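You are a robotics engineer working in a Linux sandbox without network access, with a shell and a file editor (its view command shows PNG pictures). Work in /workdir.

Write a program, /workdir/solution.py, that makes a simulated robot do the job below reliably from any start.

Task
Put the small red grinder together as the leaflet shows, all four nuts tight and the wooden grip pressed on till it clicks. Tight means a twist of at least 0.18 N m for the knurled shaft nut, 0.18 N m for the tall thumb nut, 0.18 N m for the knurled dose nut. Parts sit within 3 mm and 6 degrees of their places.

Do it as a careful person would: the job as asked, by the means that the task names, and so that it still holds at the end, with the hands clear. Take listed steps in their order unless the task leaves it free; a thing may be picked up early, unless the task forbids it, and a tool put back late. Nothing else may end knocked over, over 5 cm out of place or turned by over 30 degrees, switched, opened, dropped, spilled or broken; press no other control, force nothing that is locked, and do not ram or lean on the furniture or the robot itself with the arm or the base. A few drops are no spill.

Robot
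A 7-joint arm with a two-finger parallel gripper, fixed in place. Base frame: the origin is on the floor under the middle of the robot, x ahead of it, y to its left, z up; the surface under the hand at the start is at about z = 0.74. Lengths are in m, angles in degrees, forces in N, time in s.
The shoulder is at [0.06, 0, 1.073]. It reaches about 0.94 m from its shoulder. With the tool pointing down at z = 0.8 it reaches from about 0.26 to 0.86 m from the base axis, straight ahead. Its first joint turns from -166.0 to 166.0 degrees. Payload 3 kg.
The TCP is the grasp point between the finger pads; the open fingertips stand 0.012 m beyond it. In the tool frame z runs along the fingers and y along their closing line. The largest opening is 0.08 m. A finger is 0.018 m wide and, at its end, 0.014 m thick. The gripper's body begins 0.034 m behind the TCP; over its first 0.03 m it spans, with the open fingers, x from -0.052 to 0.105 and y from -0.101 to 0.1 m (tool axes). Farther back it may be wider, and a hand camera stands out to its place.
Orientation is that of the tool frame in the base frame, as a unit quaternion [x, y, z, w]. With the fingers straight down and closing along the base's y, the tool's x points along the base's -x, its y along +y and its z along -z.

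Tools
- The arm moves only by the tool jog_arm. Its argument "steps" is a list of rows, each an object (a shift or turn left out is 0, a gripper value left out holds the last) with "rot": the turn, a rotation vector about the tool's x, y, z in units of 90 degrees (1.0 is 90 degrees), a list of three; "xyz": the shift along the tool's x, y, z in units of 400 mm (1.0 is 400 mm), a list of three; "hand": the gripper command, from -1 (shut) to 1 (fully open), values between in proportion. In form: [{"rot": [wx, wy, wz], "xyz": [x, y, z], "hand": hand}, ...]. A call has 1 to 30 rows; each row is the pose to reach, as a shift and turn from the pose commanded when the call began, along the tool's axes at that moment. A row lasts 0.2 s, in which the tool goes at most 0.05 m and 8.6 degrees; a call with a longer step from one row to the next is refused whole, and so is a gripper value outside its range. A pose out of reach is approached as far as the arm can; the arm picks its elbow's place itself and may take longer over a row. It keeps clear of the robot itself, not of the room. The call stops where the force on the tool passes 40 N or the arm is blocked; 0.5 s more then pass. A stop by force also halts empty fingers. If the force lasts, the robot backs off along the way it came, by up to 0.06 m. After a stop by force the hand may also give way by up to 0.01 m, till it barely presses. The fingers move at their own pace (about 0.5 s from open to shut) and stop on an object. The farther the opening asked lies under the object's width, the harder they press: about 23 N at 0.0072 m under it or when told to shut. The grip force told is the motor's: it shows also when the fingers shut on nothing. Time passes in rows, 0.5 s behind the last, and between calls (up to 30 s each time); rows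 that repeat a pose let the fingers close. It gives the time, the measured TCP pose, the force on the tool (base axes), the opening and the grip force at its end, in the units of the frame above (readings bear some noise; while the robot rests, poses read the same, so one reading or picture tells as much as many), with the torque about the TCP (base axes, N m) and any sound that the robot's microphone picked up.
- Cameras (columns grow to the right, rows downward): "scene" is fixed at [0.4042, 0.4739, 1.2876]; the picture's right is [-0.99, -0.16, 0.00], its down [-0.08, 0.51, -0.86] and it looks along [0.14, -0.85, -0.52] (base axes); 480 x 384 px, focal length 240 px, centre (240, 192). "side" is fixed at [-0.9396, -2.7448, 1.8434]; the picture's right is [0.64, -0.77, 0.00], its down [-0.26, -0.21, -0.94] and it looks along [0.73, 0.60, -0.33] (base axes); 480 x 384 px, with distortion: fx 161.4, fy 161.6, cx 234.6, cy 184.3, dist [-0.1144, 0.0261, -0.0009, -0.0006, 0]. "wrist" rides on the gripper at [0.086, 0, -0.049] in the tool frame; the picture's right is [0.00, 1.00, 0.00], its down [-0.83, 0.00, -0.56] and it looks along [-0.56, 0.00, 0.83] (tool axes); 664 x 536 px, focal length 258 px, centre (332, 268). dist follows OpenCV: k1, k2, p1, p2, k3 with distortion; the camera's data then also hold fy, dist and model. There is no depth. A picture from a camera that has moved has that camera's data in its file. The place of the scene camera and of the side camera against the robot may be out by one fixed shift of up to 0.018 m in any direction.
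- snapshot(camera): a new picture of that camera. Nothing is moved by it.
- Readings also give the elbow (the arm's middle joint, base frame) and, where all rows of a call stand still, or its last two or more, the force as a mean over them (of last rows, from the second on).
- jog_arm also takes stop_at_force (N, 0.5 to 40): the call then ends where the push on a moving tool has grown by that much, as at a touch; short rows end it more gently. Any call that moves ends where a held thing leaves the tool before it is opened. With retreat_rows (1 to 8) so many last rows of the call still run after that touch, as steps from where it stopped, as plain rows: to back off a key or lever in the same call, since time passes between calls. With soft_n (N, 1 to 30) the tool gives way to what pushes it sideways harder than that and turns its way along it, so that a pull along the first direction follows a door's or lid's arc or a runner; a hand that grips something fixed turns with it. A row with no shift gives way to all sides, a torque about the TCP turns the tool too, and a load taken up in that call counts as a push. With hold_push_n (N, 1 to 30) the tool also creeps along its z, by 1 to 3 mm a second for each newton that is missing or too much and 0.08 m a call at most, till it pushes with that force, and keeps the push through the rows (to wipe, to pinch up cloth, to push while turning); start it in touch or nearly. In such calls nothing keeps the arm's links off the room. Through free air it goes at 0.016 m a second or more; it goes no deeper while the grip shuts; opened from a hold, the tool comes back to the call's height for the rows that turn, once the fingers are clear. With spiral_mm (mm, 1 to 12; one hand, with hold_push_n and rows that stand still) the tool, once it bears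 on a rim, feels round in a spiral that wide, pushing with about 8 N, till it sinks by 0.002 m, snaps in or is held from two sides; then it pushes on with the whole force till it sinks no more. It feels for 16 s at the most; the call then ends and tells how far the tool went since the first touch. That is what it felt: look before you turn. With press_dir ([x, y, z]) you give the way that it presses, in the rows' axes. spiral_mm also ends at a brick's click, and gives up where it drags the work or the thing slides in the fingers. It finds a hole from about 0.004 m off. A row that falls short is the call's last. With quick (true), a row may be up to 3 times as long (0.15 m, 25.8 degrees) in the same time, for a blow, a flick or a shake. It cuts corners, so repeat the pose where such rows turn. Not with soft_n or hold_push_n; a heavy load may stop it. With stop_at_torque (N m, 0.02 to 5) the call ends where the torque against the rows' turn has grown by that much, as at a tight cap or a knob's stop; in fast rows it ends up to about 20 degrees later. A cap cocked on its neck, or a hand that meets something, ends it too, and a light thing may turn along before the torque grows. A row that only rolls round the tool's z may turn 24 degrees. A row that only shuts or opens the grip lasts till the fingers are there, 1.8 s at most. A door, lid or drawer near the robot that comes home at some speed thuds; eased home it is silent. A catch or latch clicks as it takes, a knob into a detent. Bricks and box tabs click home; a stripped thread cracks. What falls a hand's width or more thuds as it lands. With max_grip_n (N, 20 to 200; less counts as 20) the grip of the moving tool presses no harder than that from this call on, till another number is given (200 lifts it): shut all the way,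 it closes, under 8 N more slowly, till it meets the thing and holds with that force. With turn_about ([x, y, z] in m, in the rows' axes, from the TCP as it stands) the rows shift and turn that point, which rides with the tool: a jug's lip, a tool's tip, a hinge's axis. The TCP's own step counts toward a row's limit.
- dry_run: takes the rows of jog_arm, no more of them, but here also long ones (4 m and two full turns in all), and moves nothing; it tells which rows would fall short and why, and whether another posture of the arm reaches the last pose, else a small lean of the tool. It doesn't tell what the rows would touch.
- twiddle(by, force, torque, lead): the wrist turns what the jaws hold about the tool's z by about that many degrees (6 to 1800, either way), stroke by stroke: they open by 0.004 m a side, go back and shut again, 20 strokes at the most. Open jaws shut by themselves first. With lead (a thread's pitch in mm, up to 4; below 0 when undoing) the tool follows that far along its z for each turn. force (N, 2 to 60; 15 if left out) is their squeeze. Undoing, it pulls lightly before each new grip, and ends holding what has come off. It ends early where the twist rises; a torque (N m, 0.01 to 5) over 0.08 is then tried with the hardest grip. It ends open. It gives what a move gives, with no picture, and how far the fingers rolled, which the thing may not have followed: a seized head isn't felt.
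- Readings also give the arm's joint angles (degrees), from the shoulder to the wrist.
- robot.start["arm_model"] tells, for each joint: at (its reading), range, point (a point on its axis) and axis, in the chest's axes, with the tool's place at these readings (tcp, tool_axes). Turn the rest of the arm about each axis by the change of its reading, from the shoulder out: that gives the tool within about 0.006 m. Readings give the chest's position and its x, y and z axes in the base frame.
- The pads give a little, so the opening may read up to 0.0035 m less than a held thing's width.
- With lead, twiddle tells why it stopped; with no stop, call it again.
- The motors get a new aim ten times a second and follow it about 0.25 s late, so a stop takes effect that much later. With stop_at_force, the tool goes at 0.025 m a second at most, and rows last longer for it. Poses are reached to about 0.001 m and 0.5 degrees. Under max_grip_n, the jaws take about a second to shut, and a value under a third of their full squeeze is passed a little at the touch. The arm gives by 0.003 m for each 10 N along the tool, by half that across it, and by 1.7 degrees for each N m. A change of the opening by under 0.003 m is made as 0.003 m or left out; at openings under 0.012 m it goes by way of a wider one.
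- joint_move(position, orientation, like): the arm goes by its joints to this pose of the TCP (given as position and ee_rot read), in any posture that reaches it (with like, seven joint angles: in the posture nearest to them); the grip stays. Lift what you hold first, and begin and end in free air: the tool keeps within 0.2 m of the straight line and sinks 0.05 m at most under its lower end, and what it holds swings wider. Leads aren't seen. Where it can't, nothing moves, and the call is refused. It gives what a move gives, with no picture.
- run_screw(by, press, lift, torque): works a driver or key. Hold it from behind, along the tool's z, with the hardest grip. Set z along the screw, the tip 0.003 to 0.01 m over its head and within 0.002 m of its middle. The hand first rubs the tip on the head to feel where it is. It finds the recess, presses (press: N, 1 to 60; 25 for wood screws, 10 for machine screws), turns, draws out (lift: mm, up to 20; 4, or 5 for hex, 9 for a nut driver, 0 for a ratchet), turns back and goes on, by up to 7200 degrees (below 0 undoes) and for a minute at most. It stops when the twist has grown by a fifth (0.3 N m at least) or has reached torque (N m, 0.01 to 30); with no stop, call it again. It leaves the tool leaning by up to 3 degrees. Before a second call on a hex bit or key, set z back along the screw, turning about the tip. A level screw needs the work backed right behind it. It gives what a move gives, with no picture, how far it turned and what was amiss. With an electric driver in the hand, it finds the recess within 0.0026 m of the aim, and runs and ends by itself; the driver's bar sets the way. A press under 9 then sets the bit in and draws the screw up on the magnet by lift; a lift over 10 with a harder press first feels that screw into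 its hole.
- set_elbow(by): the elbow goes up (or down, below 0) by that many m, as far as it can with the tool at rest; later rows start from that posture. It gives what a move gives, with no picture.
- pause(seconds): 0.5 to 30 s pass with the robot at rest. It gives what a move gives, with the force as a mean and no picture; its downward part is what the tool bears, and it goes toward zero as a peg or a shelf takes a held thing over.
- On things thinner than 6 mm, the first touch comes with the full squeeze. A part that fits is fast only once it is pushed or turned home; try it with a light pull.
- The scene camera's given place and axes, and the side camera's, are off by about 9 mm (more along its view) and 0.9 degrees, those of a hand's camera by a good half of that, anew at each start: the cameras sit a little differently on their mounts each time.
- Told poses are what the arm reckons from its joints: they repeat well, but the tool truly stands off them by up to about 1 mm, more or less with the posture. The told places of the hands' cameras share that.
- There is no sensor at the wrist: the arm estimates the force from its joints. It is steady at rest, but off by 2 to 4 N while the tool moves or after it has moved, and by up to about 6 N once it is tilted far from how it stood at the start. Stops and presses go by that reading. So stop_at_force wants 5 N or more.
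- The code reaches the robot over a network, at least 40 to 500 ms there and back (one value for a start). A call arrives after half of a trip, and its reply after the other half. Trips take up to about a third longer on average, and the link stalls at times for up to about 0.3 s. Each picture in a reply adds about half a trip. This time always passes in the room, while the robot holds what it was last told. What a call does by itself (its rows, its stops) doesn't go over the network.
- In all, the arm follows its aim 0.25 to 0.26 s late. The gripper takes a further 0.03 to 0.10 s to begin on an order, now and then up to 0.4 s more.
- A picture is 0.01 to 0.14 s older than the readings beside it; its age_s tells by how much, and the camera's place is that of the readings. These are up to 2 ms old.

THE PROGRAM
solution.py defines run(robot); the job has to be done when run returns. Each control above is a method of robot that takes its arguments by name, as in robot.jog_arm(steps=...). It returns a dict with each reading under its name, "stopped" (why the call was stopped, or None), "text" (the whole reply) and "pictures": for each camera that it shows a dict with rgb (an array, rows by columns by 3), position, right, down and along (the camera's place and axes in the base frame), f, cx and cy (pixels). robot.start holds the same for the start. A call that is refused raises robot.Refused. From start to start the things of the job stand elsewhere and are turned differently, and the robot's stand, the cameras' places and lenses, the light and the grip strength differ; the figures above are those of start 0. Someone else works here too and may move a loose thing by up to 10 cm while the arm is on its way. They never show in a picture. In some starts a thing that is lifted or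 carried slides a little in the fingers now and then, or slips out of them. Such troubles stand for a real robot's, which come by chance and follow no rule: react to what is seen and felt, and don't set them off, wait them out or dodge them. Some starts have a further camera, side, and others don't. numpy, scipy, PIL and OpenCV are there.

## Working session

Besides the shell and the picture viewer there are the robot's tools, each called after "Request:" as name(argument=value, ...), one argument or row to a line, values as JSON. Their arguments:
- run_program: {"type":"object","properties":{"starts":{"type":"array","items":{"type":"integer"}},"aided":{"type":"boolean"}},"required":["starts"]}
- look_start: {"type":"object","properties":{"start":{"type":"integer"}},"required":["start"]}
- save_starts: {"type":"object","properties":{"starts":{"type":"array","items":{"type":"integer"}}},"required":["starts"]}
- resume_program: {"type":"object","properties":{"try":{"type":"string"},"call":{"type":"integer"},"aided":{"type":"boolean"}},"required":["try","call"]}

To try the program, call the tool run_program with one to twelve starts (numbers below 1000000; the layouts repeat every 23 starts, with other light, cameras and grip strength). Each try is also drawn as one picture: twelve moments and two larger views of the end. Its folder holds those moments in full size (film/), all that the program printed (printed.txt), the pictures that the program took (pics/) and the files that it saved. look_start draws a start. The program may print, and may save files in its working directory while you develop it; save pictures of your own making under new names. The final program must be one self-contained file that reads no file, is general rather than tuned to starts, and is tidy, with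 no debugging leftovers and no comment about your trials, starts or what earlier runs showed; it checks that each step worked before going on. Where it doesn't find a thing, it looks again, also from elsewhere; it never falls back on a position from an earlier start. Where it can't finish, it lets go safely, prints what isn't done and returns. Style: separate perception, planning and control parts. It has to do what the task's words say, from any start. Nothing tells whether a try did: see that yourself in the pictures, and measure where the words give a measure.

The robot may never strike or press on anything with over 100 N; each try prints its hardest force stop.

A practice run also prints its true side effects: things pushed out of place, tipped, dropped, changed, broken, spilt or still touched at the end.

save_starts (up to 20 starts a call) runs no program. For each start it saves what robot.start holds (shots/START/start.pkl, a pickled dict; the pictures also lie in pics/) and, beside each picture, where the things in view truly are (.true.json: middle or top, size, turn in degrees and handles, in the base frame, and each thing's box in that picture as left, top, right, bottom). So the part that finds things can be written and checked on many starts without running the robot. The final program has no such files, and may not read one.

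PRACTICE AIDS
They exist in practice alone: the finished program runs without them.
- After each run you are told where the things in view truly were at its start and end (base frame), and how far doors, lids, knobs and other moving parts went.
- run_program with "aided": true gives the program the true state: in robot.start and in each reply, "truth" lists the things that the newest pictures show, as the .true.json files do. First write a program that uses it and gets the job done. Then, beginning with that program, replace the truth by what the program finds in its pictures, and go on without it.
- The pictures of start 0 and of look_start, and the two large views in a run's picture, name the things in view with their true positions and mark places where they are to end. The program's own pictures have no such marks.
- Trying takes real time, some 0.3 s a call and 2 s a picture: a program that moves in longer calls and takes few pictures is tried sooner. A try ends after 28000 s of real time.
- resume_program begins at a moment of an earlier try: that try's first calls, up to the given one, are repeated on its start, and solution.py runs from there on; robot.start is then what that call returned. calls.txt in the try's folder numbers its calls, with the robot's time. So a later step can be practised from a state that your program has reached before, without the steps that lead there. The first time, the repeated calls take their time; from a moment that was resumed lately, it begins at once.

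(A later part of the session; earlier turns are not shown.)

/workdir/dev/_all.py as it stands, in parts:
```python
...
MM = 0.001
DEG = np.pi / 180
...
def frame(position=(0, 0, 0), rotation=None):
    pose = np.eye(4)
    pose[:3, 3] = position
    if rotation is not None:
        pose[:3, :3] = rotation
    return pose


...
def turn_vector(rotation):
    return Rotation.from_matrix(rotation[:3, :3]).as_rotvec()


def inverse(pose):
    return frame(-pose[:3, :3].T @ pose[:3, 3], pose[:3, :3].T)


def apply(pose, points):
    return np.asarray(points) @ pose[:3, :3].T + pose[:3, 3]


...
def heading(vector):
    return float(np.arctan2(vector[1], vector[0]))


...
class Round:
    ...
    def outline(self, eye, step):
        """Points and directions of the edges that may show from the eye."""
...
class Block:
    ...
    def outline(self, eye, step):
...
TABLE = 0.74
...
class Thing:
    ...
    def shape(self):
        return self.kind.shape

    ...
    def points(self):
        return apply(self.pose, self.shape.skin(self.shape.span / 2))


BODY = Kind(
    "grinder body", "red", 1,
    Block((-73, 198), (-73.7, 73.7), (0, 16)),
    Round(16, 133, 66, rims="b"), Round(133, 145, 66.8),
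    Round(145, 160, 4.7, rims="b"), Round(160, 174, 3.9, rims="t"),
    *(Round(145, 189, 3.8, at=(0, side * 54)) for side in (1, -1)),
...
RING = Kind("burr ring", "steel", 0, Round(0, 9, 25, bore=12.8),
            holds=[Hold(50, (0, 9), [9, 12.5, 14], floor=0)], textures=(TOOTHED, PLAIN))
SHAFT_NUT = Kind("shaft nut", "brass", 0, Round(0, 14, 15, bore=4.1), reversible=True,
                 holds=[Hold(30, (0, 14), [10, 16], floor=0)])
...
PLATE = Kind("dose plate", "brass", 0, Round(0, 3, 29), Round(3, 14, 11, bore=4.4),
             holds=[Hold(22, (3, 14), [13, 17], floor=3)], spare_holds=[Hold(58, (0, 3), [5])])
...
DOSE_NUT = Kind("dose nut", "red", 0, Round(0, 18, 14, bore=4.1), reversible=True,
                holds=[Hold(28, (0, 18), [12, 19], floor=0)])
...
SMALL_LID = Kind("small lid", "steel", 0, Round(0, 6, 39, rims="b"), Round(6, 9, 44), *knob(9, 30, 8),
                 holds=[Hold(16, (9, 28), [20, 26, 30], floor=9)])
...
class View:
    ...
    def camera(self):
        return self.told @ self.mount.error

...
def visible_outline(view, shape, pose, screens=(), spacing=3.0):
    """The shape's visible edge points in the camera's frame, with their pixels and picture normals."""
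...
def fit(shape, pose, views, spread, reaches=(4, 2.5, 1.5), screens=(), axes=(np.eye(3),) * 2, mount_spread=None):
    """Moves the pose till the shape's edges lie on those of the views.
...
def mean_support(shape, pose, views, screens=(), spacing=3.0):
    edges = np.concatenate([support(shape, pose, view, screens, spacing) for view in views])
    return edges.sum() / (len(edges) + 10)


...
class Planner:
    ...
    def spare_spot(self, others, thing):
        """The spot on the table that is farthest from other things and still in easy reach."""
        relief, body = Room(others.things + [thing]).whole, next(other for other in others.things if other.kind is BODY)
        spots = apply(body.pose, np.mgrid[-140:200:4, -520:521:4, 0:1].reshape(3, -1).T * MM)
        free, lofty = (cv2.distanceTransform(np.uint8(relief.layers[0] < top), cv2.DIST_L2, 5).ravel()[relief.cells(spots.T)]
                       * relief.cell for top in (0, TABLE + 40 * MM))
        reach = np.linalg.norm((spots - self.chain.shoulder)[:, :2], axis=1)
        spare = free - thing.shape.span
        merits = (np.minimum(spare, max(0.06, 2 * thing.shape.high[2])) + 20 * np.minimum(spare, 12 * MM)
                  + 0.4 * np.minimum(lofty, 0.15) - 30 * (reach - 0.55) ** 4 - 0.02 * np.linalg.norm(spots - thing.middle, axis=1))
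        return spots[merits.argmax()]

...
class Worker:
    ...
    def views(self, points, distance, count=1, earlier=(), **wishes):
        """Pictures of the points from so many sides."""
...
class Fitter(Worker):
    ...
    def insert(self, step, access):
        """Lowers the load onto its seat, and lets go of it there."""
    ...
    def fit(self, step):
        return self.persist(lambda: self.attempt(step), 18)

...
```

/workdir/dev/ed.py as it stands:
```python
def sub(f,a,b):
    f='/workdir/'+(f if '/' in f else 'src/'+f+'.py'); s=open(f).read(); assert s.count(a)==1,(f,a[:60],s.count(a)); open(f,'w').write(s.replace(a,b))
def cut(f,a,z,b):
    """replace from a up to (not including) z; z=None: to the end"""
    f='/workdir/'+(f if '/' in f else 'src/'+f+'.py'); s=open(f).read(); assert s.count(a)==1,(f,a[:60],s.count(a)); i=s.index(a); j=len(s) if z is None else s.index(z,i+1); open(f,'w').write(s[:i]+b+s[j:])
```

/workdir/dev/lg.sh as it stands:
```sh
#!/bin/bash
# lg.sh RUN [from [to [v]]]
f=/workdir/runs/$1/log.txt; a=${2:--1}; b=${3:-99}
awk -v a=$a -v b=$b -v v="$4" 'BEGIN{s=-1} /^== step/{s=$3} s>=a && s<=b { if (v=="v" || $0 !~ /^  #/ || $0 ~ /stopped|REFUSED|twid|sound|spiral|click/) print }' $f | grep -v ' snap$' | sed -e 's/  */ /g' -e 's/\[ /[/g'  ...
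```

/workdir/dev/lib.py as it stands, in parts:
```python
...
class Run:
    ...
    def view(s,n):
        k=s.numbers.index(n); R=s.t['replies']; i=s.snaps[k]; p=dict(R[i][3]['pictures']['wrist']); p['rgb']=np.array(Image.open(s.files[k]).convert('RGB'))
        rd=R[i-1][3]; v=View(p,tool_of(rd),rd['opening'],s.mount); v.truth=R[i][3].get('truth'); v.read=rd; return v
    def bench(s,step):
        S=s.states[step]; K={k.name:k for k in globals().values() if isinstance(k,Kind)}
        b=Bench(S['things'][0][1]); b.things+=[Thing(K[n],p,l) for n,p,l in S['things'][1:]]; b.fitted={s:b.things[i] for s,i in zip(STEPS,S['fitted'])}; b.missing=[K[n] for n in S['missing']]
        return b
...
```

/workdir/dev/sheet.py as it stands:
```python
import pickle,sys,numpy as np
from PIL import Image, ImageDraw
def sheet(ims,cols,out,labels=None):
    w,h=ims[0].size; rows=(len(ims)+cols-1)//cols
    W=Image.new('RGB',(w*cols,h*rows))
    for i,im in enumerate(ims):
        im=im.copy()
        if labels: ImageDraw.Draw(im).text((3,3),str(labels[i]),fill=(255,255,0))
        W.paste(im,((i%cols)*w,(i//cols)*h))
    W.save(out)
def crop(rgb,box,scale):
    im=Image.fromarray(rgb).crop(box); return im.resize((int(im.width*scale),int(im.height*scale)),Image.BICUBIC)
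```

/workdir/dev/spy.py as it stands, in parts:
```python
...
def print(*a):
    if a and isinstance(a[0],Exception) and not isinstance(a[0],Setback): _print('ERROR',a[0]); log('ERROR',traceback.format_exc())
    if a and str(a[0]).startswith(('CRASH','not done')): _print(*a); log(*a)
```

View /workdir/v/a.png

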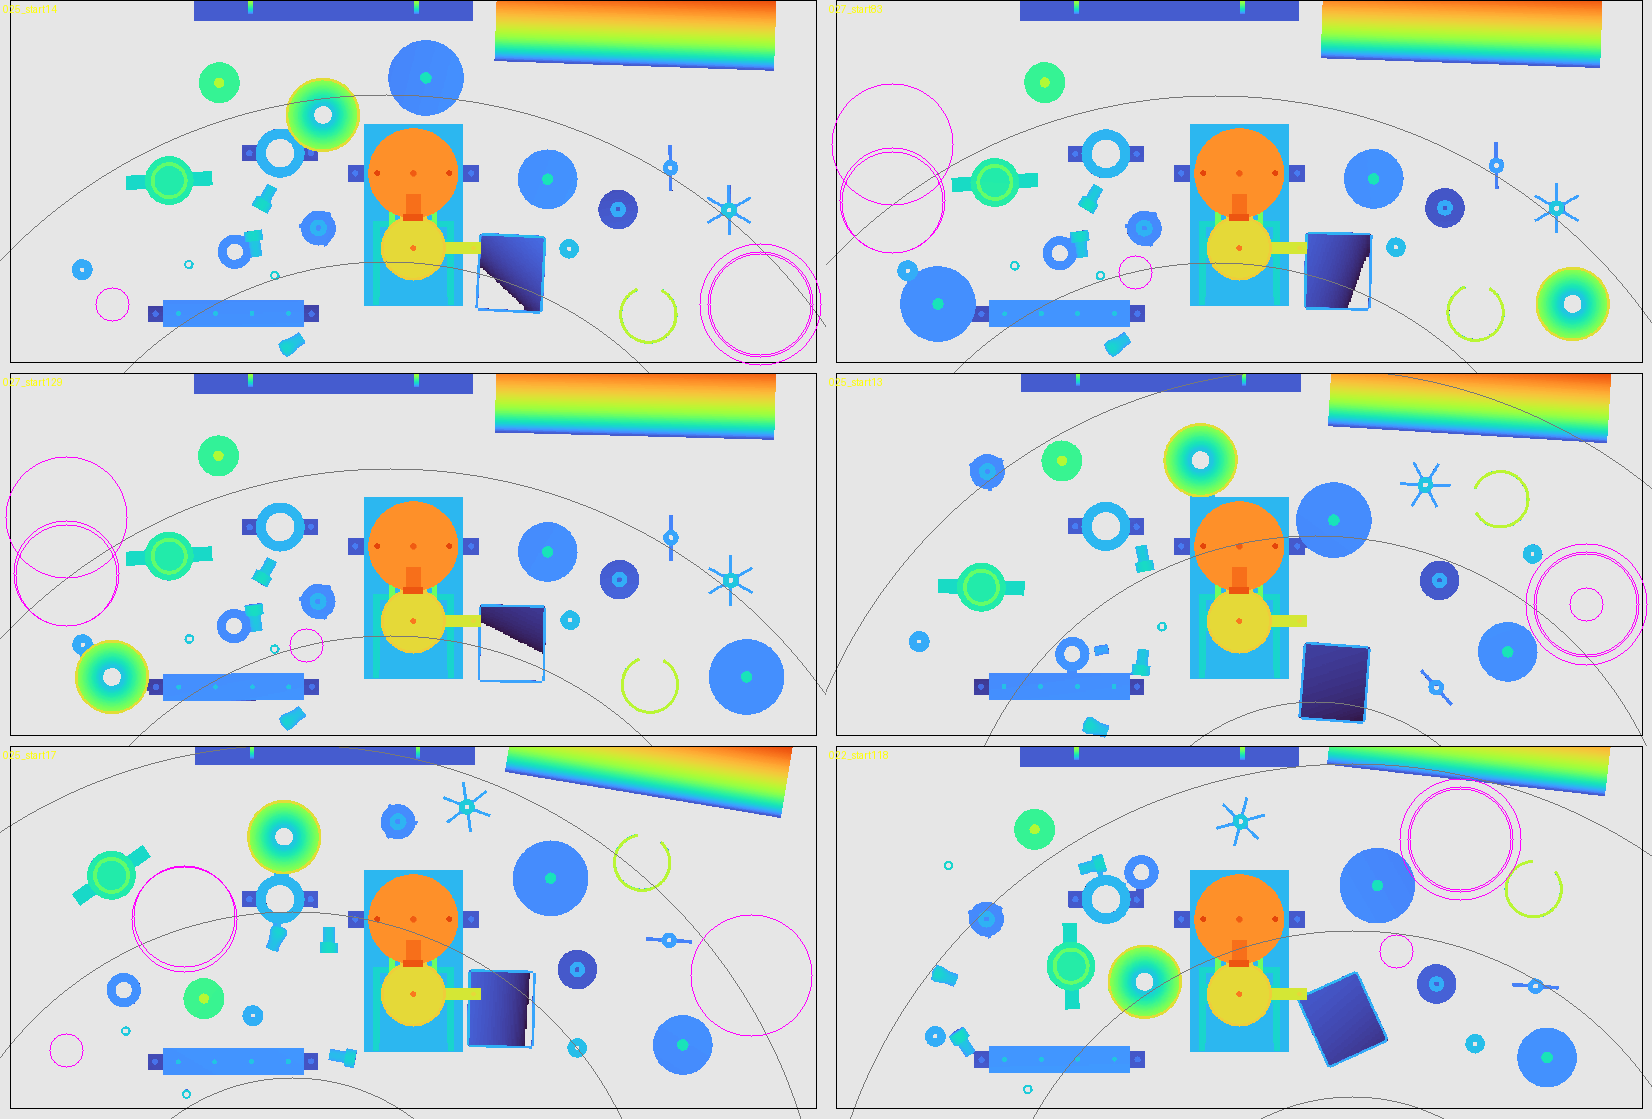

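```bash
cd /workdir && python3 - <<'E'
import sys; sys.path.insert(0,'dev')
from ed import *
sub('f_plan','''        spare = free - thing.shape.span
        merits = (np.minimum(spare, max(0.06, 2 * thing.shape.high[2])) + 20 * np.minimum(spare, 12 * MM)
                  + 0.4 * np.minimum(lofty, 0.15) - 30 * (reach - 0.55) ** 4 - 0.02 * np.linalg.norm(spots - thing.middle, axis=1))''','''        footprint = np.linalg.norm((thing.points() - thing.middle)[:, :2], axis=1).max()
        merits = (np.minimum(free, thing.shape.span + max(0.06, 2 * thing.shape.high[2])) + 0.4 * np.minimum(lofty, 0.15)
                  + 20 * np.minimum(free, footprint + 20 * MM) - 30 * (reach - 0.55) ** 4
                  - 0.02 * np.linalg.norm(spots - thing.middle, axis=1))''')
E
python3 dev/t_spot.py 025_start14 027_start83 027_start129 025_start13 025_start17 022_start118 025_start20 025_start21 025_start22 022_start115 022_start116 022_start119 022_start120 022_start121 022_start122 022_start123 022_start124 022_start125 022_start126 2>&1 | tail -30; W=200 dev/lg.sh 027_start106 | tail -40; cat src/d_know.py
```

```text
025_start14  large lid: gap 57 r0.74 hopper: gap 58 r0.74 grounds tray: gap 37 r0.74 thumb nut: gap 40 r0.64
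027_start83  large lid: gap 19 r0.78 hopper: gap 20 r0.78 grounds tray: gap 15 r0.80 thumb nut: gap 29 r0.54
027_start129  large lid: gap 21 r0.78 hopper: gap 22 r0.78 grounds tray: gap 15 r0.81 thumb nut: gap 34 r0.53
025_start13  large lid: gap 37 r0.60 hopper: gap 38 r0.60 grounds tray: gap 17 r0.60 thumb nut: gap 80 r0.60
025_start17  large lid: gap 31 r0.48 hopper: gap 32 r0.48 grounds tray: gap 13 r0.56 thumb nut: gap 74 r0.48
022_start118  large lid: gap 33 r0.70 hopper: gap 32 r0.70 grounds tray: gap 11 r0.70 thumb nut: gap 34 r0.52
025_start20  large lid: gap 20 r0.66 hopper: gap 21 r0.66 grounds tray: gap 13 r0.71 thumb nut: gap 63 r0.66
025_start21  large lid: gap 47 r0.63 hopper: gap 48 r0.63 grounds tray: gap 27 r0.63 thumb nut: gap 90 r0.63
025_start22  large lid: gap 35 r0.47 hopper: gap 36 r0.47 grounds tray: gap 15 r0.47 thumb nut: gap 78 r0.47
022_start115  large lid: gap 70 r0.64 hopper: gap 71 r0.64 grounds tray: gap 50 r0.64 thumb nut: gap 95 r0.62
022_start116  large lid: gap 25 r0.59 hopper: gap 26 r0.59 grounds tray: gap 18 r0.76 thumb nut: gap 68 r0.59
022_start119  large lid: gap 47 r0.73 hopper: gap 21 r0.50 grounds tray: gap 27 r0.73 thumb nut: gap 63 r0.50
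022_start120  large lid: gap 27 r0.64 hopper: gap 28 r0.64 grounds tray: gap 16 r0.75 thumb nut: gap 70 r0.64
022_start121  large lid: gap 84 r0.68 hopper: gap 97 r0.68 grounds tray: gap 60 r0.67 thumb nut: gap 92 r0.65
022_start122  large lid: gap 21 r0.50 hopper: gap 22 r0.50 grounds tray: gap 17 r0.77 thumb nut: gap 64 r0.50
022_start123  large lid: gap 28 r0.55 hopper: gap 25 r0.55 grounds tray: gap 19 r0.76 thumb nut: gap 67 r0.55
022_start124  large lid: gap 29 r0.52 hopper: gap 27 r0.52 grounds tray: gap 11 r0.52 thumb nut: gap 69 r0.52
022_start125  large lid: gap 39 r0.69 hopper: gap 40 r0.69 grounds tray: gap 19 r0.69 thumb nut: gap 82 r0.69
022_start126  large lid: gap 24 r0.58 hopper: gap 25 r0.58 grounds tray: gap 13 r0.69 thumb nut: gap 67 r0.58
 search 0.3 0s found [] missing []
 search 0.3 0s found [] missing []
 confirm burr ring True s0.75 n2 d[2.9 0.7 -0.1] r[0.1 0.1 0.] TRUTH off[0.7 -2.3 -0.1] tilt0 yaw93
 confirm thumb nut True s0.87 n2 d[3.9 -0.5 0.9] r[-2.2 1.9 3.3] TRUTH off[0.2 -2.3 0.9] tilt90 yaw-79
 confirm wooden grip True s0.72 n2 d[3.4 3. -2.9] r[0.1 0.3 -0.2] 
 confirm dose plate True s0.96 n2 d[1.9 2.5 -0.1] r[-0.3 -0.1 0.] TRUTH off[1.9 0.7 -0.6] tilt0 yaw16
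 confirm sweeper True s0.83 n2 d[1.9 3.1 0.3] r[-0.1 -0.1 0.3] TRUTH off[1.8 0.3 -0.] tilt0 yaw92
 confirm doser star True s0.60 n2 d[2.6 3.6 -0.7] r[0.1 0.1 0.6] TRUTH off[0.9 1.3 0.3] tilt0 yaw-89
 confirm doser glass True s0.56 n1 d[3.6 0.9 0.6] r[-0.1 -0.1 1.2] TRUTH off[4.1 1.4 -0.1] tilt0 yaw-2
 confirm large lid True s0.44 n2 d[-3.8 0.2 -0.6] r[-0.2 0.4 -0.] TRUTH off[-4.6 0.4 -0.3] tilt0 yaw105
 confirm burr carrier True s0.82 n2 d[-2.4 4.6 -0.1] r[-0.1 -0.2 -11.8] TRUTH off[-2.7 3.6 -1.2] tilt0 yaw145
 confirm thumb nut True s0.71 n2 d[-2.4 4.3 1.5] r[-0.2 0.6 0.] TRUTH off[-0.8 2.6 -0.3] tilt90 yaw61
 confirm hopper True s0.83 n3 d[1.7 1.1 0.3] r[0.4 -1. 0.] TRUTH off[-1.1 -0.9 -0.2] tilt0 yaw-9
 grip hopper s0.59 n268 o4.1 d[0.5 1.4 0.5] r[-0.3 0.3 -0.] TRUTH off[-1.1 -1.1 0.3] tilt0 yaw-9
 track s0.80 TRUTH off[-1. 0.9 0.6] tilt0 yaw-59
 #94 [14, 5] t232 [191.9 447.4 91.] l0 F[0.4 0.8 0.1] o4.1 g32 q[10 41 -12 96 11 44 -46] stopped in row 14 (force)
 confirm burr ring True s0.76 n1 d[-3.1 -2.5 -0.3] r[-0. 0.1 -0.] TRUTH off[-3.3 -1.9 0.2] tilt0 yaw93
 confirm large lid True s0.98 n2 d[2.4 1.8 -1.5] r[0.6 -0.3 -0.] TRUTH off[-1.7 -0. 1.2] tilt0 yaw105
 confirm large lid True s0.84 n3 d[0. -0.3 -0.3] r[0.2 0.4 0.] TRUTH off[-1.5 0.7 0.5] tilt0 yaw105
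 grip large lid s0.43 n224 o16.7 d[0.1 0.9 -0.3] r[-0.1 -0.2 -0.] TRUTH off[-1.3 0.9 0.3] tilt0 yaw105
 #123 [27] t318 [-140. 16.9 188.] l8 F[1.2 -0.6 -2.4] o0.0 g24 q[36 62 9 46 -7 66 -187] heard: thud stopped in row 5: the held thing left the tool; the commanded pose is now the measured one
 SETBACK the large lid has slipped
 search 0.5 0s found [] missing ['large lid']
 suspects large lid 19s ['[-144 14 15]t0']
 match s0.99 (array([-144. , 12.5, 13.7]), 't1', 'TRUTH off[-0.8 -0.1 1.3] tilt0 yaw109')
 search 0.3 0s found [] missing []
 confirm large lid True s0.86 n3 d[-0.1 -0.3 -0.3] r[-0. 0.3 0.] TRUTH off[-0.8 0.4 0.5] tilt0 yaw109
 grip large lid s0.48 n250 o16.7 d[0.1 0.9 -0.4] r[-0.1 -0.2 -0.] TRUTH off[-1.4 0.7 0.1] tilt0 yaw109
 track s0.87 TRUTH off[-0.4 -0.6 -0.3] tilt1 yaw14
 #189 [14, 5] t506 [195. -449.3 37.3] l7 F[0.6 0. -0.9] o16.7 g32 q[98 44 -13 100 6 41 -52] stopped in row 14 (force)
 #190 [3, 5] t507 [194.9 -449.3 37.3] l7 F[0.8 0.3 -0.8] o16.7 g32 q[98 44 -13 100 6 41 -51] stopped in row 3 (force)
 search 0.5 0s found [] missing ['large lid']
 match s0.86 (array([196.1, -445.9, 19.2]), 't5', 'TRUTH off[-1.2 -0.1 -0.2] tilt5 yaw13')
 match s0.86 (array([196.1, -445.9, 19.1]), 't5', 'TRUTH off[-1.2 -0.1 -0.1] tilt5 yaw13')
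 match s0.86 (array([196.1, -445.9, 19.2]), 't5', 'TRUTH off[-1.1 -0.1 -0.2] tilt5 yaw13')
 suspects large lid 12s ['[196 -446 19]t5']
 match s0.99 (array([195.8, -444.9, 19.2]), 't4', 'TRUTH off[-0.9 -1.1 -0.2] tilt5 yaw13')
 search 0.3 0s found [] missing []
== step 0 burr carrier (call 211) 291MB
hardest []


class Group:
    """Things that are fitted to the pictures as one, given in the frame of the first."""

    def __init__(self, things):
        self.members = [(thing.shape, inverse(things[0].pose) @ thing.pose) for thing in things]
        self.middle = apply(inverse(things[0].pose), things[-1].middle)

    def outline(self, eye, step):
        found = []
        for member in self.members:
            shape, pose = member
            points, ways = shape.outline(apply(inverse(pose), eye), step)
            points = apply(pose, points)
            seen = ~screened(points, eye, [other for other in self.members if other is not member])
            found.append((points[seen], ways[seen] @ pose[:3, :3].T))
        return tuple(map(np.vstack, zip(*found)))


class Imprint:
    """The edges that one picture shows of a thing, which are followed more surely than those of its drawing."""

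    def __init__(self, kind, pose, view):
        shape, back = kind.shape, inverse(pose) @ view.camera
        self.middle, self.span = shape.middle, shape.span
        found = [(*visible_outline(view, shape, pose, spacing=2), 2.5, 0.4)]
        if kind is not GLASS:
            skin = shape.skin(max(shape.span / 24, 0.7 * MM))
            points = apply(inverse(back), skin[~shape.hides(skin, back[:3, 3])])
            pixels = view.pixels(points)
            grain = sample(view.grain, pixels)
            marks = np.flatnonzero(view.shows(pixels) & (np.linalg.norm(grain, axis=1) > 0.7))
            marks = marks[::1 + len(marks) // 400]
            normals = level(np.arctan2(grain[marks, 1], grain[marks, 0]) / 2)[:2].T
            found.append((points[marks], pixels[marks], normals, 1.0, 0.75))
        edges = []
        for points, pixels, normals, reach, least in found:
            shifts = edge_offsets(view, pixels, normals, reach)[0][:, None] * normals
            shown = (sample(view.grain, pixels + shifts) * doubled(normals)).sum(axis=1) > least
            points[:, :2] += shifts * points[:, 2:] / view.focal
            edges.append((apply(back, points[shown]), (normals[shown, ::-1] * [1, -1]) @ back[:3, :2].T))
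        self.edges = tuple(map(np.vstack, zip(*edges)))

    def outline(self, eye, step):
        return self.edges


class Load(Thing):
    """A thing in the fingers, with its pose in the tool's frame. It is first seen just as it has been gripped."""

    def __init__(self, kind, pose, view):
        super().__init__(kind, pose)
        self.opening = view.opening
        self.spins = bool(kind.folds) and self.opening > 8 * MM
        views = [view.from_tool()]
        ray = unit((self.middle - views[0].camera[:3, 3]) * [1, 0, 1])
        spread = np.r_[0.15 * MM, 0.4 * MM, MM, 0.2 * DEG, 0.2 * DEG, 2 * DEG * self.spins]
        self.move(fit(self.shape, self.spun(self.shape, views), views, spread, (4, 3, 2.5, 2),
                      axes=(np.array([ray, Y, np.cross(ray, Y)]).T, pose[:3, :3])))
        self.imprint = Imprint(kind, self.pose, views[0])

    def spun(self, shape, views):
        """Its pose, turned about its own axis as far as the views show."""
        spins = np.arange(-18, 19, 1.5) * DEG if self.spins else np.zeros(1)
        poses = np.array([self.pose @ frame(rotation=turn(Z * spin)) for spin in spins])
        return poses[np.argmax(sweep(shape, poses, views, 0.8 * MM, eye=views[0].camera[:3, 3]) - np.abs(spins) / 10)]

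    def track(self, view):
        """Follows it if it has slid along the pads or turned between them; gives how well it shows."""
        views, pad = [view.from_tool()], frame(PAD_MIDDLE * Z)
        slides = np.array(list(itertools.product(np.arange(-6, 7, 1.5) * MM, np.arange(-10, 11) * MM, np.arange(-30, 31, 3) * DEG)))
        slid = np.array([pad @ frame((x, 0, z), turn(Y * swing)) for x, z, swing in slides]) @ inverse(pad) @ self.pose
        scores = sweep(self.imprint, slid, views, 0.8 * MM) - np.abs(slides) @ [10, 3, 0.2]
        spread = np.r_[MM, 0.3 * MM, 1.5 * MM, 0.5 * DEG, 1.5 * DEG, (2 if self.spins else 0.5) * DEG]
        best = mean_support(self.imprint, self.pose, views) + 0.08, self.pose
        for guess in (self.pose, self.spun(self.imprint, views), slid[scores.argmax()]):
            pose = fit(self.imprint, guess, views, spread, (2.5, 2, 1.5, 1.5), axes=(np.eye(3), np.c_[X, Y, guess[:3, 2]]))
            sideways = abs((apply(pose, self.shape.middle) - self.middle)[0])
            best = max(best, (mean_support(self.imprint, pose, views) - 20 * sideways, pose), key=lambda entry: entry[0])
        self.move(best[1])
        return best[0]


class Bench:
    """What is known of the things on the table."""

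    def __init__(self, body):
        self.body = Thing(BODY, body)
        self.things = [self.body]
        self.surveyed = False
        self.fitted = {}
        self.missing = list(INVENTORY)
        self.fallen = set()
        self.clue = None
        self.doubtful = []
        self.decoys = []

    def loose(self, kind):
        return [thing for thing in self.things if thing.loose and thing.kind is kind]

    def screens(self, thing=None):
        return [(other.shape, other.pose) for other in self.things if other is not thing and other.high[2] > TABLE + 25 * MM]

    def calibrate(self, views):
        """Finds how the camera sits on the hand, and with that the grinder's pose, from views all round it."""
        pose, mount = frame(np.r_[self.body.pose[:2, 3], TABLE], self.body.pose[:3, :3]), views[0].mount
        guesses = np.vstack([neighbours(shifted(pose, lift * Z), 4 * MM, 8, np.radians([-3, 0, 3]))
                             for lift in np.arange(-20, 21, 4) * MM])
        seen = np.array([guesses[sweep(BODY.shape, guesses, [view], 4 * MM, eye=view.camera[:3, 3]).argmax()] for view in views])
        slopes = np.array([np.c_[X, Y, -view.camera[:3, :3]] for view in views])
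        offsets, trust = seen[:, :3, 3] - pose[:3, 3], np.ones(len(views))
        for _ in range(8):
            weighted = np.vstack(slopes * trust[:, None, None]).T
            shifts = np.linalg.solve(weighted @ np.vstack(slopes) + 0.02 * np.eye(5), weighted @ offsets.ravel())
            trust = 1 / (1 + np.sum((slopes @ shifts - offsets) ** 2, axis=1) / (5 * MM) ** 2)
        pose = shifted(pose, np.r_[shifts[:2], 0])
        mount.error = mount.error @ frame(shifts[2:])
        for reaches in ((8, 6, 4, 3, 2), (4, 3, 2, 1.5, 1.2)):
            pose = fit(BODY.shape, pose, views, np.r_[5 * MM, 5 * MM, 0, 0, 0, 2 * DEG], reaches,
                       mount_spread=np.r_[[4 * MM] * 3, [0.5 * DEG] * 3])
        self.body.move(pose)
        return mean_support(BODY.shape, self.body.pose, views)

    def search(self, views, least, about=None):
        """Looks for the missing things that have not fallen, all over the table or about a point."""
        low, high = TOP_LOW, TOP_HIGH
        if about is not None:
            middle = apply(inverse(self.body.pose), about)[:2]
            low, high = np.clip([middle - 0.2, middle + 0.2], TOP_LOW, TOP_HIGH)
        search = Search(self.body.pose, views, low, high)
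        for kind in sorted((kind for kind in self.missing if kind not in self.fallen), key=INVENTORY.index):
            known = self.things + [decoy for decoy in self.decoys if decoy.kind is kind and least < 0.5]
            score, pose = search.find(kind, known)
            if score >= least:
                self.add(kind, pose)
                self.doubtful += self.things[-1:] * bool(score < 0.5 and kind.holds)

    def add(self, kind, pose):
        self.missing.remove(kind)
        self.things.append(max(Thing(kind, pose).versions(), key=lambda version: version.pose[2, 2]))
        self.things[-1].loose = bool(kind.holds)

    def drop(self, thing):
        """Notes that a thing has fallen from its pose, so that it may be anywhere and any way up."""
        self.things = [other for other in self.things if other is not thing]
        self.missing.append(thing.kind)
        self.fallen.add(thing.kind)
        self.clue = thing.middle

    def lose(self, thing):
        self.things.remove(thing)
        self.missing.append(thing.kind)
        self.decoys.append(thing)

    def confirm(self, thing, views):
        """Measures a loose thing anew; tells whether it is there, or None if the views do not show its place."""
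        screens, points = self.screens(thing), thing.points() + 3 * MM * Z
        views = [view for view in views if np.mean(view.shows(view.project(points))
                                                   & ~screened(points, view.camera[:3, 3], screens)) > 0.6]
        if not views:
            return None
        if thing.low[2] > TABLE + 14 * MM and BODY.shape.distance(apply(inverse(self.body.pose), thing.middle)) < 0.12:
            there = self.inspect(thing, views, 0)
        else:
            pose = settle(thing.kind, thing.pose, views, screens, 2 * MM, (5, 4, 3, 2, 1.5))
            there = bool(likeness(thing.kind, pose, views, self.body.pose, screens) >= 0.3
                         or mean_support(thing.shape, pose, views, screens) > 0.55)
            thing.move(pose if there else thing.pose)
        if there and thing.kind is HOUSING:
            thing.move(facing(thing.pose, views, screens))
        return there

    def review(self, views, about):
        """Checks the loose things near a point and follows those that have moved; tells whether none has."""
        near = [thing for thing in self.things if thing.loose and np.linalg.norm(thing.middle - about) < 0.16 + thing.shape.span]
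        gone = [thing for thing in near if self.confirm(thing, views) is False]
        for thing in near:
            if thing in gone:
                self.lose(thing)
            else:
                thing.move(best_spin(thing.kind, thing.pose, views, self.screens(thing)))
        if gone:
            self.search(views, 0.5, about)
            self.clue = about
        return not gone

    def sighted_body(self, views, screens):
        """The grinder's pose as these views show it, which takes up the arm's small errors in this posture."""
        return fit(Group([self.body, *self.fitted.values()]), self.body.pose, views, np.r_[[MM] * 3, [0.15 * DEG] * 3],
                   (4, 3, 2, 1.5), screens)

    def inspect(self, part, views, rise):
        """Measures a part that should be on the grinder, or up to so far above; tells whether it shows there."""
        kind = part.kind
        seen = self.sighted_body(views, [(part.shape, part.pose)]) @ inverse(self.body.pose)
        screens = [(thing.shape, seen @ thing.pose) for thing in (self.body, *self.fitted.values())
                   if thing.kind is not GLASS and thing is not part]
        spread = np.r_[1.5 * MM, 1.5 * MM, 1.5 * MM, 2 * DEG, 2 * DEG, 4 * DEG * bool(kind.folds)]
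        found = []
        for lift in np.arange(0, rise + 5 * MM, 5 * MM):
            pose = fit(part.shape, shifted(seen @ part.pose, lift * Z), views, spread, (6, 5, 4, 3, 2, 1.5), screens)
            if kind in SPINNERS:
                pose = fit(part.shape, best_spin(kind, pose, views, screens), views, spread, (3, 2, 1.5), screens)
            found.append((mean_support(part.shape, pose, views, screens), pose))
            if found[-1][0] > 0.5:
                break
        score, pose = max(found, key=lambda entry: entry[0])
        part.move(inverse(seen) @ pose)
        return bool(score > 0.33)
```

```bash
cd /workdir && grep -h " calib" runs/027*/log.txt runs/026*/log.txt runs/025*/log.txt runs/022*/log.txt | sed 's/  */ /g'; W=200 dev/lg.sh 027_start106 | head -12; cat src/c_view.py
```

```text
 calib s0.69 n6 body [568.3 455.2 740. ] -135.9192316888532 mount [ 3.5 -2.1 3.6] [ 0.5 -1. 0.1]
 calib s0.66 n6 body [568.9 455.9 740. ] -135.31571453996108 mount [2.1 3.6 6.2] [0.4 0.2 0.3]
 calib s0.70 n6 body [724.8 19.3 740. ] -179.69187070242737 mount [5.2 0.8 7.1] [ 0.1 0.3 -0.4]
 calib s0.65 n6 body [725.2 19.3 740. ] 179.70634989396268 mount [-3.6 3.9 -2.2] [ 0.1 -0. 0.7]
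 calib s0.69 n6 body [568.9 456.2 740. ] -135.18647421646136 mount [-2.5 -1.5 8.8] [ 0.2 -0.8 -0.5]
 calib s0.70 n6 body [724.9 20. 740. ] -179.76995263455623 mount [-2.8 -0.9 6.8] [-0.1 -0. -0.2]
 calib s0.70 n6 body [569. 456.8 740. ] -134.6415927666015 mount [-1.9 3.3 3.3] [-0.2 -0.7 0.1]
 calib s0.72 n6 body [568.9 455.8 740. ] -135.37115637920607 mount [2. 3.9 0.9] [ 0.1 -0. 0.3]
 calib s0.67 n6 body [625.7 20.8 740. ] 179.71056548602294 mount [3.9 5.3 6.3] [0.7 0.5 0.6]
 calib s0.71 n6 body [357. 456.2 740. ] -135.2590263209644 mount [-2.9 -0.7 -2.1] [-0.2 -0. -0.3]
 calib s0.68 n6 body [568.1 455.9 740. ] -134.73198897416276 mount [0.3 8.5 1.2] [-0.1 -0.3 -0.2]
 calib s0.70 n6 body [357.5 456.2 740. ] -134.86990846817588 mount [-2.4 -1.8 4.7] [-0. -0.2 -0.1]
 calib s0.69 n6 body [625.4 19.8 740. ] 179.71645186649494 mount [3.5 5. 0.8] [ 0. -0.6 -0.1]
 calib s0.68 n6 body [570.8 244.5 740. ] -135.83029016086616 mount [ 0.5 -3.4 -6.7] [-0.1 -0.1 0.4]
 calib s0.71 n6 body [357.3 456.2 740. ] -135.25899129654127 mount [ 2.8 -0.3 0.7] [-0.1 -0. 1. ]
 calib s0.66 n6 body [ 455.7 -428.4 740. ] 134.52296208140126 mount [ 6.2 4.2 -1.4] [0.5 0. 0.8]
 calib s0.69 n6 body [775.6 -30.6 740. ] -179.89046019301423 mount [-4.6 8.2 10.2] [-0.1 0.5 -0.2]
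 calib s0.68 n6 body [498.7 384.2 740. ] -134.73746103822333 mount [-5.7 -0.9 8.9] [-0.5 0.4 -0.3]
 calib s0.68 n6 body [569.6 244.2 740. ] -135.12485772430927 mount [-4.5 0.1 0.8] [-0.2 -0.5 0.1]
 calib s0.67 n6 body [ 526.5 -286.3 740. ] 134.55194982450828 mount [6.3 1.5 2.6] [-0.6 -0.8 0.2]
 calib s0.66 n6 body [499. 456. 740.] -135.4100187273116 mount [ 2. -0.8 2.1] [-0.2 -0.4 0.4]
 calib s0.70 n6 body [357.2 455.9 740. ] -135.66690491161597 mount [3.4 3. 7.8] [-0. -0.1 0.6]
 calib s0.68 n6 body [624.7 171.6 740. ] -179.84987941826648 mount [-0.4 6.9 -2.9] [-0.2 -0.1 -0.2]
 calib s0.70 n6 body [428.2 456.8 740. ] -135.3833116824172 mount [-6. 2.6 -1.9] [0.1 0. 0.4]
 calib s0.68 n6 body [427.8 455.6 740. ] -135.0909359775989 mount [-4.1 5.9 -0.8] [ 0. -0. 0.2]
 calib s0.71 n6 body [724.7 20.5 740. ] 179.86586108325864 mount [-1.5 -3.4 -4.8] [ 0.3 -0.2 0. ]
 calib s0.71 n6 body [625.3 119.4 740. ] 179.8802238010425 mount [1.7 6.3 2.8] [-0. 0.5 -0.1]
 calib s0.69 n6 body [428.3 455.5 740. ] -135.4130805833001 mount [-0.1 6.2 -1. ] [ 0.7 -0.2 0.5]
 calib s0.68 n6 body [475. 270.9 740. ] 179.51682250236144 mount [ 4.3 4.3 11.5] [ 0.4 -0.1 0.2]
 calib s0.72 n6 body [568.9 385.8 740. ] -135.0070972545392 mount [-5.3 5.5 3.4] [ 0.2 -0.1 -0.1]
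 calib s0.71 n6 body [427.5 455.8 740. ] -135.29379423208388 mount [ 0.8 0.3 -3.4] [-0.3 -0.2 0. ]
 calib s0.69 n6 body [568.3 455.2 740.] -135.9192316888532 mount [3.5 -2.1 3.6] [0.5 -1. 0.1]
 search 0.5 40s found ['grounds tray[143 149 8]', 'large lid[-144 19 16]', 'hopper[-87 -137 49]', 'doser glass[207 354 39]', 'small lid[9 202 15]', 'burr housing[18 -364 25]', 'rack[215 -266 11]', 'ri
 search 0.3 4s found ['doser star[49 475 10]', 'wooden grip[264 -179 15]', 'spring[141 -333 10]'] missing []
 search 0.3 0s found [] missing []
 confirm burr carrier True s0.56 n2 d[-2.6 -4.1 -0.2] r[-0. 0. 2.7] TRUTH off[-5.3 1.3 -1.3] tilt0 yaw145
 confirm burr ring True s0.78 n2 d[-0.4 -5.1 -0.7] r[-0.2 -0. 0.] TRUTH off[-1.9 -0.7 -0.2] tilt0 yaw93
 confirm thumb nut False s0.30 n2 d[0. 0. 0.] r[0. 0. 0.] 
 confirm thumb nut True s0.53 n2 d[-1.5 -4.3 -1.6] r[1.3 -1. -2.4] TRUTH off[-2.1 -0.3 0.9] tilt90 yaw-79
 confirm spring True s0.80 n2 d[-1.2 -5. -1.4] r[-0.4 -0.2 -0.] TRUTH off[-3. -0.1 0.] tilt0 yaw177
 search 0.5 1s found ['thumb nut[41 -218 12]'] missing []
 SETBACK something is not where it was
 search 0.3 0s found [] missing []


# ======================================================================================
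# Perception
# ======================================================================================

class Mount:
    """Where the wrist camera sits: as told against the tool, and how far the truth is from that."""

    def __init__(self):
        self.samples = []
        self.told = np.eye(4)
        self.error = np.eye(4)

    def note(self, tool, camera):
        self.samples.append(inverse(tool) @ camera)
        stack = np.array(self.samples)
        self.told = frame(np.median(stack[:, :3, 3], axis=0), Rotation.from_matrix(stack[:, :3, :3]).mean().as_matrix())

    @property
    def true(self):
        return self.told @ self.error


class View:
    """One picture of the wrist camera."""

    def __init__(self, picture, tool, opening, mount):
        self.focal = float(picture["f"])
        self.centre = np.array([picture["cx"], picture["cy"]]) - 0.5
        self.lens = np.array([[self.focal, 0, self.centre[0]], [0, self.focal, self.centre[1]], Z])
        self.rgb = np.ascontiguousarray(picture["rgb"], np.uint8)
        if picture.get("dist") is not None:
            lens = self.lens @ np.diag([1, picture.get("fy", self.focal) / self.focal, 1])
            self.rgb = cv2.undistort(self.rgb, lens, np.array(picture["dist"], float), None, self.lens)
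        left, _, right = np.linalg.svd(np.c_[picture["right"], picture["down"], picture["along"]])
        self.told = frame(picture["position"], left @ right)
        self.opening = opening
        self.mount = mount
        self.tints = {}
        self.masks = {}
        mount.note(tool, self.told)

    @property
    def camera(self):
        return self.told @ self.mount.error

    @property
    def tool(self):
        return self.told @ inverse(self.mount.told)

    @property
    @functools.lru_cache(maxsize=6)
    def tones(self):
        """The picture on a scale on which grain is about even from dark to light."""
        return cv2.GaussianBlur(np.sqrt(self.rgb.astype(np.float32) + 8), (0, 0), 0.6)

    def grain(self):
        return grain_field(self.tones)

    def from_tool(self):
        """The same picture with the tool's frame for the world."""
        view = copy.copy(self)
        view.told, view.masks = self.mount.told, {}
        return view

    def pixels(self, in_camera):
        return self.focal * in_camera[..., :2] / np.maximum(in_camera[..., 2:], 1e-3) + self.centre

    def project(self, points):
        return self.pixels(apply(inverse(self.camera), points))

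    def paint(self, canvas, shape, pose):
        """Fills the shape's silhouette on the canvas."""
        for solid in shape.solids:
            points = apply(inverse(self.camera) @ pose, solid.hull())
            if points[:, 2].max() > 0.01:
                hull = cv2.convexHull(np.clip(self.pixels(points[points[:, 2] > 0.01]), -4000, 4000).astype(np.float32))
                cv2.fillConvexPoly(canvas, np.round(hull * 8).astype(np.int32), 1, shift=3)
        return canvas

    def clear(self):
        """The pixels that the hand does not cover."""
        in_sight = Shape(HAND.solids[0], *finger_blocks(self.opening, self.opening))
        hand = self.paint(np.zeros(self.rgb.shape[:2], np.uint8), in_sight, self.tool)
        reach = 5 if self.mount.error[:3, 3].any() else 51
        clear = 1 - cv2.dilate(hand, np.ones((reach, reach), np.uint8))
        clear[:3], clear[-3:], clear[:, :3], clear[:, -3:] = 0, 0, 0, 0
        return clear

    def shows(self, pixels):
        return sample(self.clear, pixels, cv2.INTER_NEAREST) > 0

    def uncovered(self, screens):
        """The pixels that neither the hand nor the given (shape, pose) pairs cover."""
        free = self.clear.copy()
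        for shape, pose in screens:
            key = shape, pose.tobytes()
            if key not in self.masks:
                self.masks[key] = np.packbits(self.paint(np.zeros_like(free), shape, pose), axis=1)
            free &= ~np.unpackbits(self.masks[key], axis=1, count=free.shape[1])
        return free

    def over_table(self, body):
        """The pixels that show the table's top, short of its edges, or the grinder."""
        camera, (rows, columns) = inverse(body) @ self.camera, np.indices(self.clear.shape)
        rays = np.dstack([columns, rows, np.ones_like(rows)]) @ (camera[:3, :3] @ np.linalg.inv(self.lens)).T
        x, y = np.moveaxis(camera[:2, 3] - camera[2, 3] * rays[..., :2] / np.minimum(rays[..., 2:], -1e-6), 2, 0)
        inside = (x > TOP_LOW[0] - 0.1) & (x < TOP_HIGH[0] - 7 * MM) & (np.abs(y) < TOP_HIGH[1] - 7 * MM)
        return inside | (self.uncovered([(BODY.shape, body)]) < self.clear)

    def tint(self, name, body):
        """How well each pixel has the named colour (0 to 255), judged against that of the table's top."""
        if name not in self.tints:
            logs = np.log(cv2.GaussianBlur(self.rgb.astype(np.float32), (0, 0), 0.7) + 8)
            mix = np.float32([[0, 1, 0], [1, -1, 0], [0, -1, 1]])
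            cells = np.mgrid[TOP_LOW[0] + 0.1:TOP_HIGH[0]:0.01, TOP_LOW[1]:TOP_HIGH[1]:0.01, 0:1].reshape(3, -1).T
            pixels = self.project(apply(body, cells))
            pixels = pixels[sample(self.uncovered([(BODY.shape, body)]), pixels, cv2.INTER_NEAREST) > 0]
            table = np.median((sample(logs, pixels) if len(pixels) else logs[0]) @ mix.T, axis=0)
            middle, width = np.float32(TINTS[name])
            off = cv2.transform(logs, np.c_[mix, -table - middle] / width[:, None])
            off = cv2.transform(off * off, np.ones((1, 3)))
            self.tints[name] = (255 / (1 + off * off * off)).astype(np.uint8)
        return self.tints[name]


def sample(image, pixels, interpolation=cv2.INTER_LINEAR):
    """The image at the given pixel places; 0 outside it."""
    pixels = np.clip(pixels, -9999, 9999).astype(np.float32)
    if pixels.size == 0:
        return np.zeros(pixels.shape[:-1] + image.shape[2:], image.dtype)
    grids = [pixels] if pixels.ndim == 3 else np.array_split(pixels[None], 1 + len(pixels) // 30000, axis=1)
    values = np.hstack([cv2.remap(image, grid, None, interpolation) for grid in grids])
    return values.reshape(pixels.shape[:-1] + image.shape[2:])


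def screened(points, eye, screens):
    """Which points the (shape, pose) pairs hide from the eye."""
    hidden = np.zeros(len(points), bool)
    for (shape, pose), some in itertools.product(screens, batches(len(points), 4000)):
        local = inverse(pose)
        hidden[some] |= shape.hides(apply(local, points[some]), apply(local, eye))
    return hidden


def visible_outline(view, shape, pose, screens=(), spacing=3.0):
    """The shape's visible edge points in the camera's frame, with their pixels and picture normals."""
    placed = inverse(view.camera) @ pose
    distance = np.linalg.norm(apply(placed, shape.middle))
    points, ways = shape.outline(inverse(placed)[:3, 3], spacing * distance / view.focal)
    in_camera = apply(placed, points)
    pixels = view.pixels(in_camera)
    ways = view.pixels(apply(placed, points + ways * 1e-4)) - pixels
    keep = view.shows(pixels) & (in_camera[:, 2] > 0.02)
    keep[keep] = ~screened(apply(pose, points[keep]), view.camera[:3, 3], screens)
    return in_camera[keep], pixels[keep], unit(np.c_[-ways[:, 1], ways[:, 0]])[keep]


def edge_offsets(view, pixels, normals, reach):
    """How far along the normals the picture's edges lie from the pixels, and how much to trust each."""
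    ticks = np.arange(-reach - 1, reach + 1.01, 0.25)
    across = pixels[:, None] + ticks[:, None] * normals[:, None]
    along = np.c_[-normals[:, 1], normals[:, 0]][:, None]
    profile = sum(sample(view.tones, across + side * along, cv2.INTER_CUBIC) for side in (-1, 0, 1)) / 3
    slope = np.linalg.norm(profile[:, 4:] - profile[:, :-4], axis=2)
    ticks = ticks[3:-3]
    before, here, after = slope[:, :-2], slope[:, 1:-1], slope[:, 2:]
    merit = np.where((here >= before) & (here > after), np.minimum(here, 3), 0) * np.exp(-(ticks / reach) ** 2)
    best = np.arange(len(pixels)), merit.argmax(axis=1)
    bend = before[best] - 2 * here[best] + after[best] - 1e-9
    offsets = ticks[best[1]] + 0.25 * np.clip(0.5 * (before[best] - after[best]) / bend, -1, 1)
    return offsets, np.clip((here[best] - 0.2) / 0.6, 0, 1) * (merit[best] > 0)


def fit(shape, pose, views, spread, reaches=(4, 2.5, 1.5), screens=(), axes=(np.eye(3),) * 2, mount_spread=None):
    """Moves the pose till the shape's edges lie on those of the views.

    spread is the doubt about the three shifts and three turns along the two sets of axes; 0 holds one fast.
    With mount_spread the camera's mount is fitted as well.
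    """
    spread = np.r_[spread, np.zeros(6) if mount_spread is None else mount_spread]
    moved = np.zeros(12)
    for reach in reaches:
        slopes, offsets, trust = [], [], []
        for view in views:
            points, pixels, normals = visible_outline(view, shape, pose, screens)
            if not len(points):
                continue
            pull = view.focal / points[:, 2:] * np.c_[normals, -(normals * points[:, :2]).sum(axis=1) / points[:, 2]]
            world_pull = pull @ view.camera[:3, :3].T
            lever = apply(view.camera, points) - pose[:3, 3]
            slopes.append(np.c_[world_pull @ axes[0], np.cross(lever, world_pull) @ axes[1], -pull, -np.cross(points, pull)])
            offset, weight = edge_offsets(view, pixels, normals, reach)
            offsets.append(offset)
            trust.append(weight)
        if not slopes:
            break
        slopes, offsets, trust = np.vstack(slopes) * spread, np.concatenate(offsets), np.concatenate(trust)
        step = np.zeros(12)
        for width in (0.8, 0.6, 0.45, 0.3, 0.25, 0.25):
            weighted = slopes.T * trust / (1 + ((offsets - slopes @ step) / (width * reach)) ** 2)
            step = np.linalg.solve(weighted @ slopes + np.eye(12), weighted @ offsets - moved)
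        moved += step
        step *= spread
        pose = nudged(pose, np.r_[axes[0] @ step[:3], axes[1] @ step[3:6]])
        if mount_spread is not None:
            views[0].mount.error = views[0].mount.error @ frame(step[6:9], turn(step[9:]))
    return pose


def grain_field(tones):
    """Edge directions as doubled-angle vectors whose length saturates with contrast."""
    dx, dy = cv2.Sobel(tones, cv2.CV_32F, 1, 0, scale=0.125), cv2.Sobel(tones, cv2.CV_32F, 0, 1, scale=0.125)
    add = np.ones((1, 3), np.float32)
    xx, yy, xy = cv2.transform(dx * dx, add), cv2.transform(dy * dy, add), cv2.transform(dx * dy, add)
    return np.dstack([xx - yy, 2 * xy]) / (xx + yy + 0.3 ** 2)[..., None]


def doubled(normals):
    return np.stack([normals[..., 0] ** 2 - normals[..., 1] ** 2, 2 * normals[..., 0] * normals[..., 1]], axis=-1)
```

```bash
cd /workdir && cat > dev/t_cal2.py <<'E'
from lib import *
NAMES={'dose plate':PLATE,'burr ring':RING,'small doser lid':SMALL_LID,'knurled shaft nut':SHAFT_NUT,'knurled dose nut':DOSE_NUT}
def errs(R,views,screens):
    out=[]
    for v in views:
        for t in v.truth or []:
            k=NAMES.get(t['name'])
            if k is None or t.get('tilt',0)>1: continue
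            p=frame(np.r_[t['centre'][:2],TABLE]); d=np.linalg.norm(v.camera[:3,3]-p[:3,3])
            if len(visible_outline(v,k.shape,p,screens)[0])<0.8*len(k.shape.outline(apply(inverse(p),v.camera[:3,3]),3*d/v.focal)[0]) or d>0.5: continue
            q=fit(k.shape,p,[v],np.r_[4*MM,4*MM,0,0,0,0],(5,4,3,2,1.5),screens)
            if mean_support(k.shape,q,[v],screens)>0.45: out.append((d,np.linalg.norm((q-p)[:2,3])*1000))
    o=np.array(out); near=o[:,0]<0.3
    return f"near {np.median(o[near,1]) if near.any() else -1:.1f} (n{near.sum()}) far {np.median(o[~near,1]):.1f} (n{(~near).sum()})"
for run in sys.argv[1:]:
    R=Run(run); views=[R.view(n) for n in R.numbers[:30]]; b=R.bench(0); scr=[(BODY.shape,R.body)]
    def show(tag,pose): print(run,tag,(pose[:2,3]*1000).round(1),round(heading(pose[:3,0])/DEG,2),(R.mount.error[:3,3]*1000).round(1),(turn_vector(R.mount.error)/DEG).round(2),errs(R,views,scr),flush=True)
    show('old',R.body)
    pose=R.body
    for reaches in ((5,4,3,2),(3,2,1.5,1.2)):
        pose=fit(BODY.shape,pose,views[:16],np.r_[5*MM,5*MM,0,0,0,2*DEG],reaches,mount_spread=np.r_[[4*MM]*3,[0.5*DEG]*3])
    show('new',pose)
E
python3 dev/t_cal2.py 027_start106 027_start83 027_start129 027_start75 027_start167 026_start37 026_start60 026_start144
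```

```text
027_start106 old [568.3 455.2] -135.92 [ 3.5 -2.1  3.6] [ 0.52 -1.01  0.12] near 2.4 (n6) far 3.4 (n24)
027_start106 new [567.7 455.7] -134.98 [ 3.  -2.3  3.4] [ 0.48 -0.75 -0.69] near 1.3 (n6) far 1.7 (n27)
027_start83 old [568.9 456.2] -135.19 [-2.5 -1.5  8.8] [ 0.21 -0.75 -0.46] near 0.8 (n1) far 0.9 (n28)
027_start83 new [568.7 456.3] -135.01 [-2.8 -1.4  8.5] [ 0.23 -0.67 -0.59] near 0.4 (n1) far 0.7 (n28)
027_start129 old [568.9 455.9] -135.32 [2.1 3.6 6.2] [0.38 0.22 0.33] near -1.0 (n0) far 1.5 (n34)
027_start129 new [568.6 456.2] -134.97 [1.6 3.3 5.8] [0.32 0.38 0.07] near -1.0 (n0) far 0.7 (n34)
027_start75 old [725.2  19.3] 179.71 [-3.6  3.9 -2.2] [ 0.09 -0.01  0.71] near 0.1 (n1) far 1.3 (n20)
027_start75 new [725.1  19.6] -179.98 [-4.   3.4 -2.6] [-0.04  0.12  0.47] near 0.2 (n1) far 0.6 (n20)
027_start167 old [724.8  19.3] -179.69 [5.2 0.8 7.1] [ 0.05  0.26 -0.38] near 0.3 (n1) far 1.9 (n22)
027_start167 new [724.9  19.1] 179.94 [6.  0.7 7.1] [ 0.04  0.05 -0.08] near 0.6 (n1) far 1.1 (n22)
026_start37 old [569.  456.8] -134.64 [-1.9  3.3  3.3] [-0.2  -0.65  0.09] near 0.5 (n5) far 1.7 (n27)
026_start37 new [569.2 456.6] -135.03 [-1.2  3.2  3.6] [-0.19 -0.87  0.39] near 0.6 (n5) far 0.7 (n27)
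026_start60 old [568.9 455.8] -135.37 [2.  3.9 0.9] [ 0.08 -0.02  0.33] near -1.0 (n0) far 1.4 (n25)
026_start60 new [568.6 456. ] -135.02 [1.6 3.8 0.8] [0.06 0.12 0.02] near -1.0 (n0) far 0.8 (n25)
026_start144 old [724.9  20. ] -179.77 [-2.8 -0.9  6.8] [-0.1  -0.01 -0.15] near 0.3 (n3) far 1.0 (n24)
026_start144 new [725.   19.9] -179.95 [-2.5 -1.4  6.6] [-0.19 -0.11  0.  ] near 0.2 (n3) far 0.5 (n24)
```

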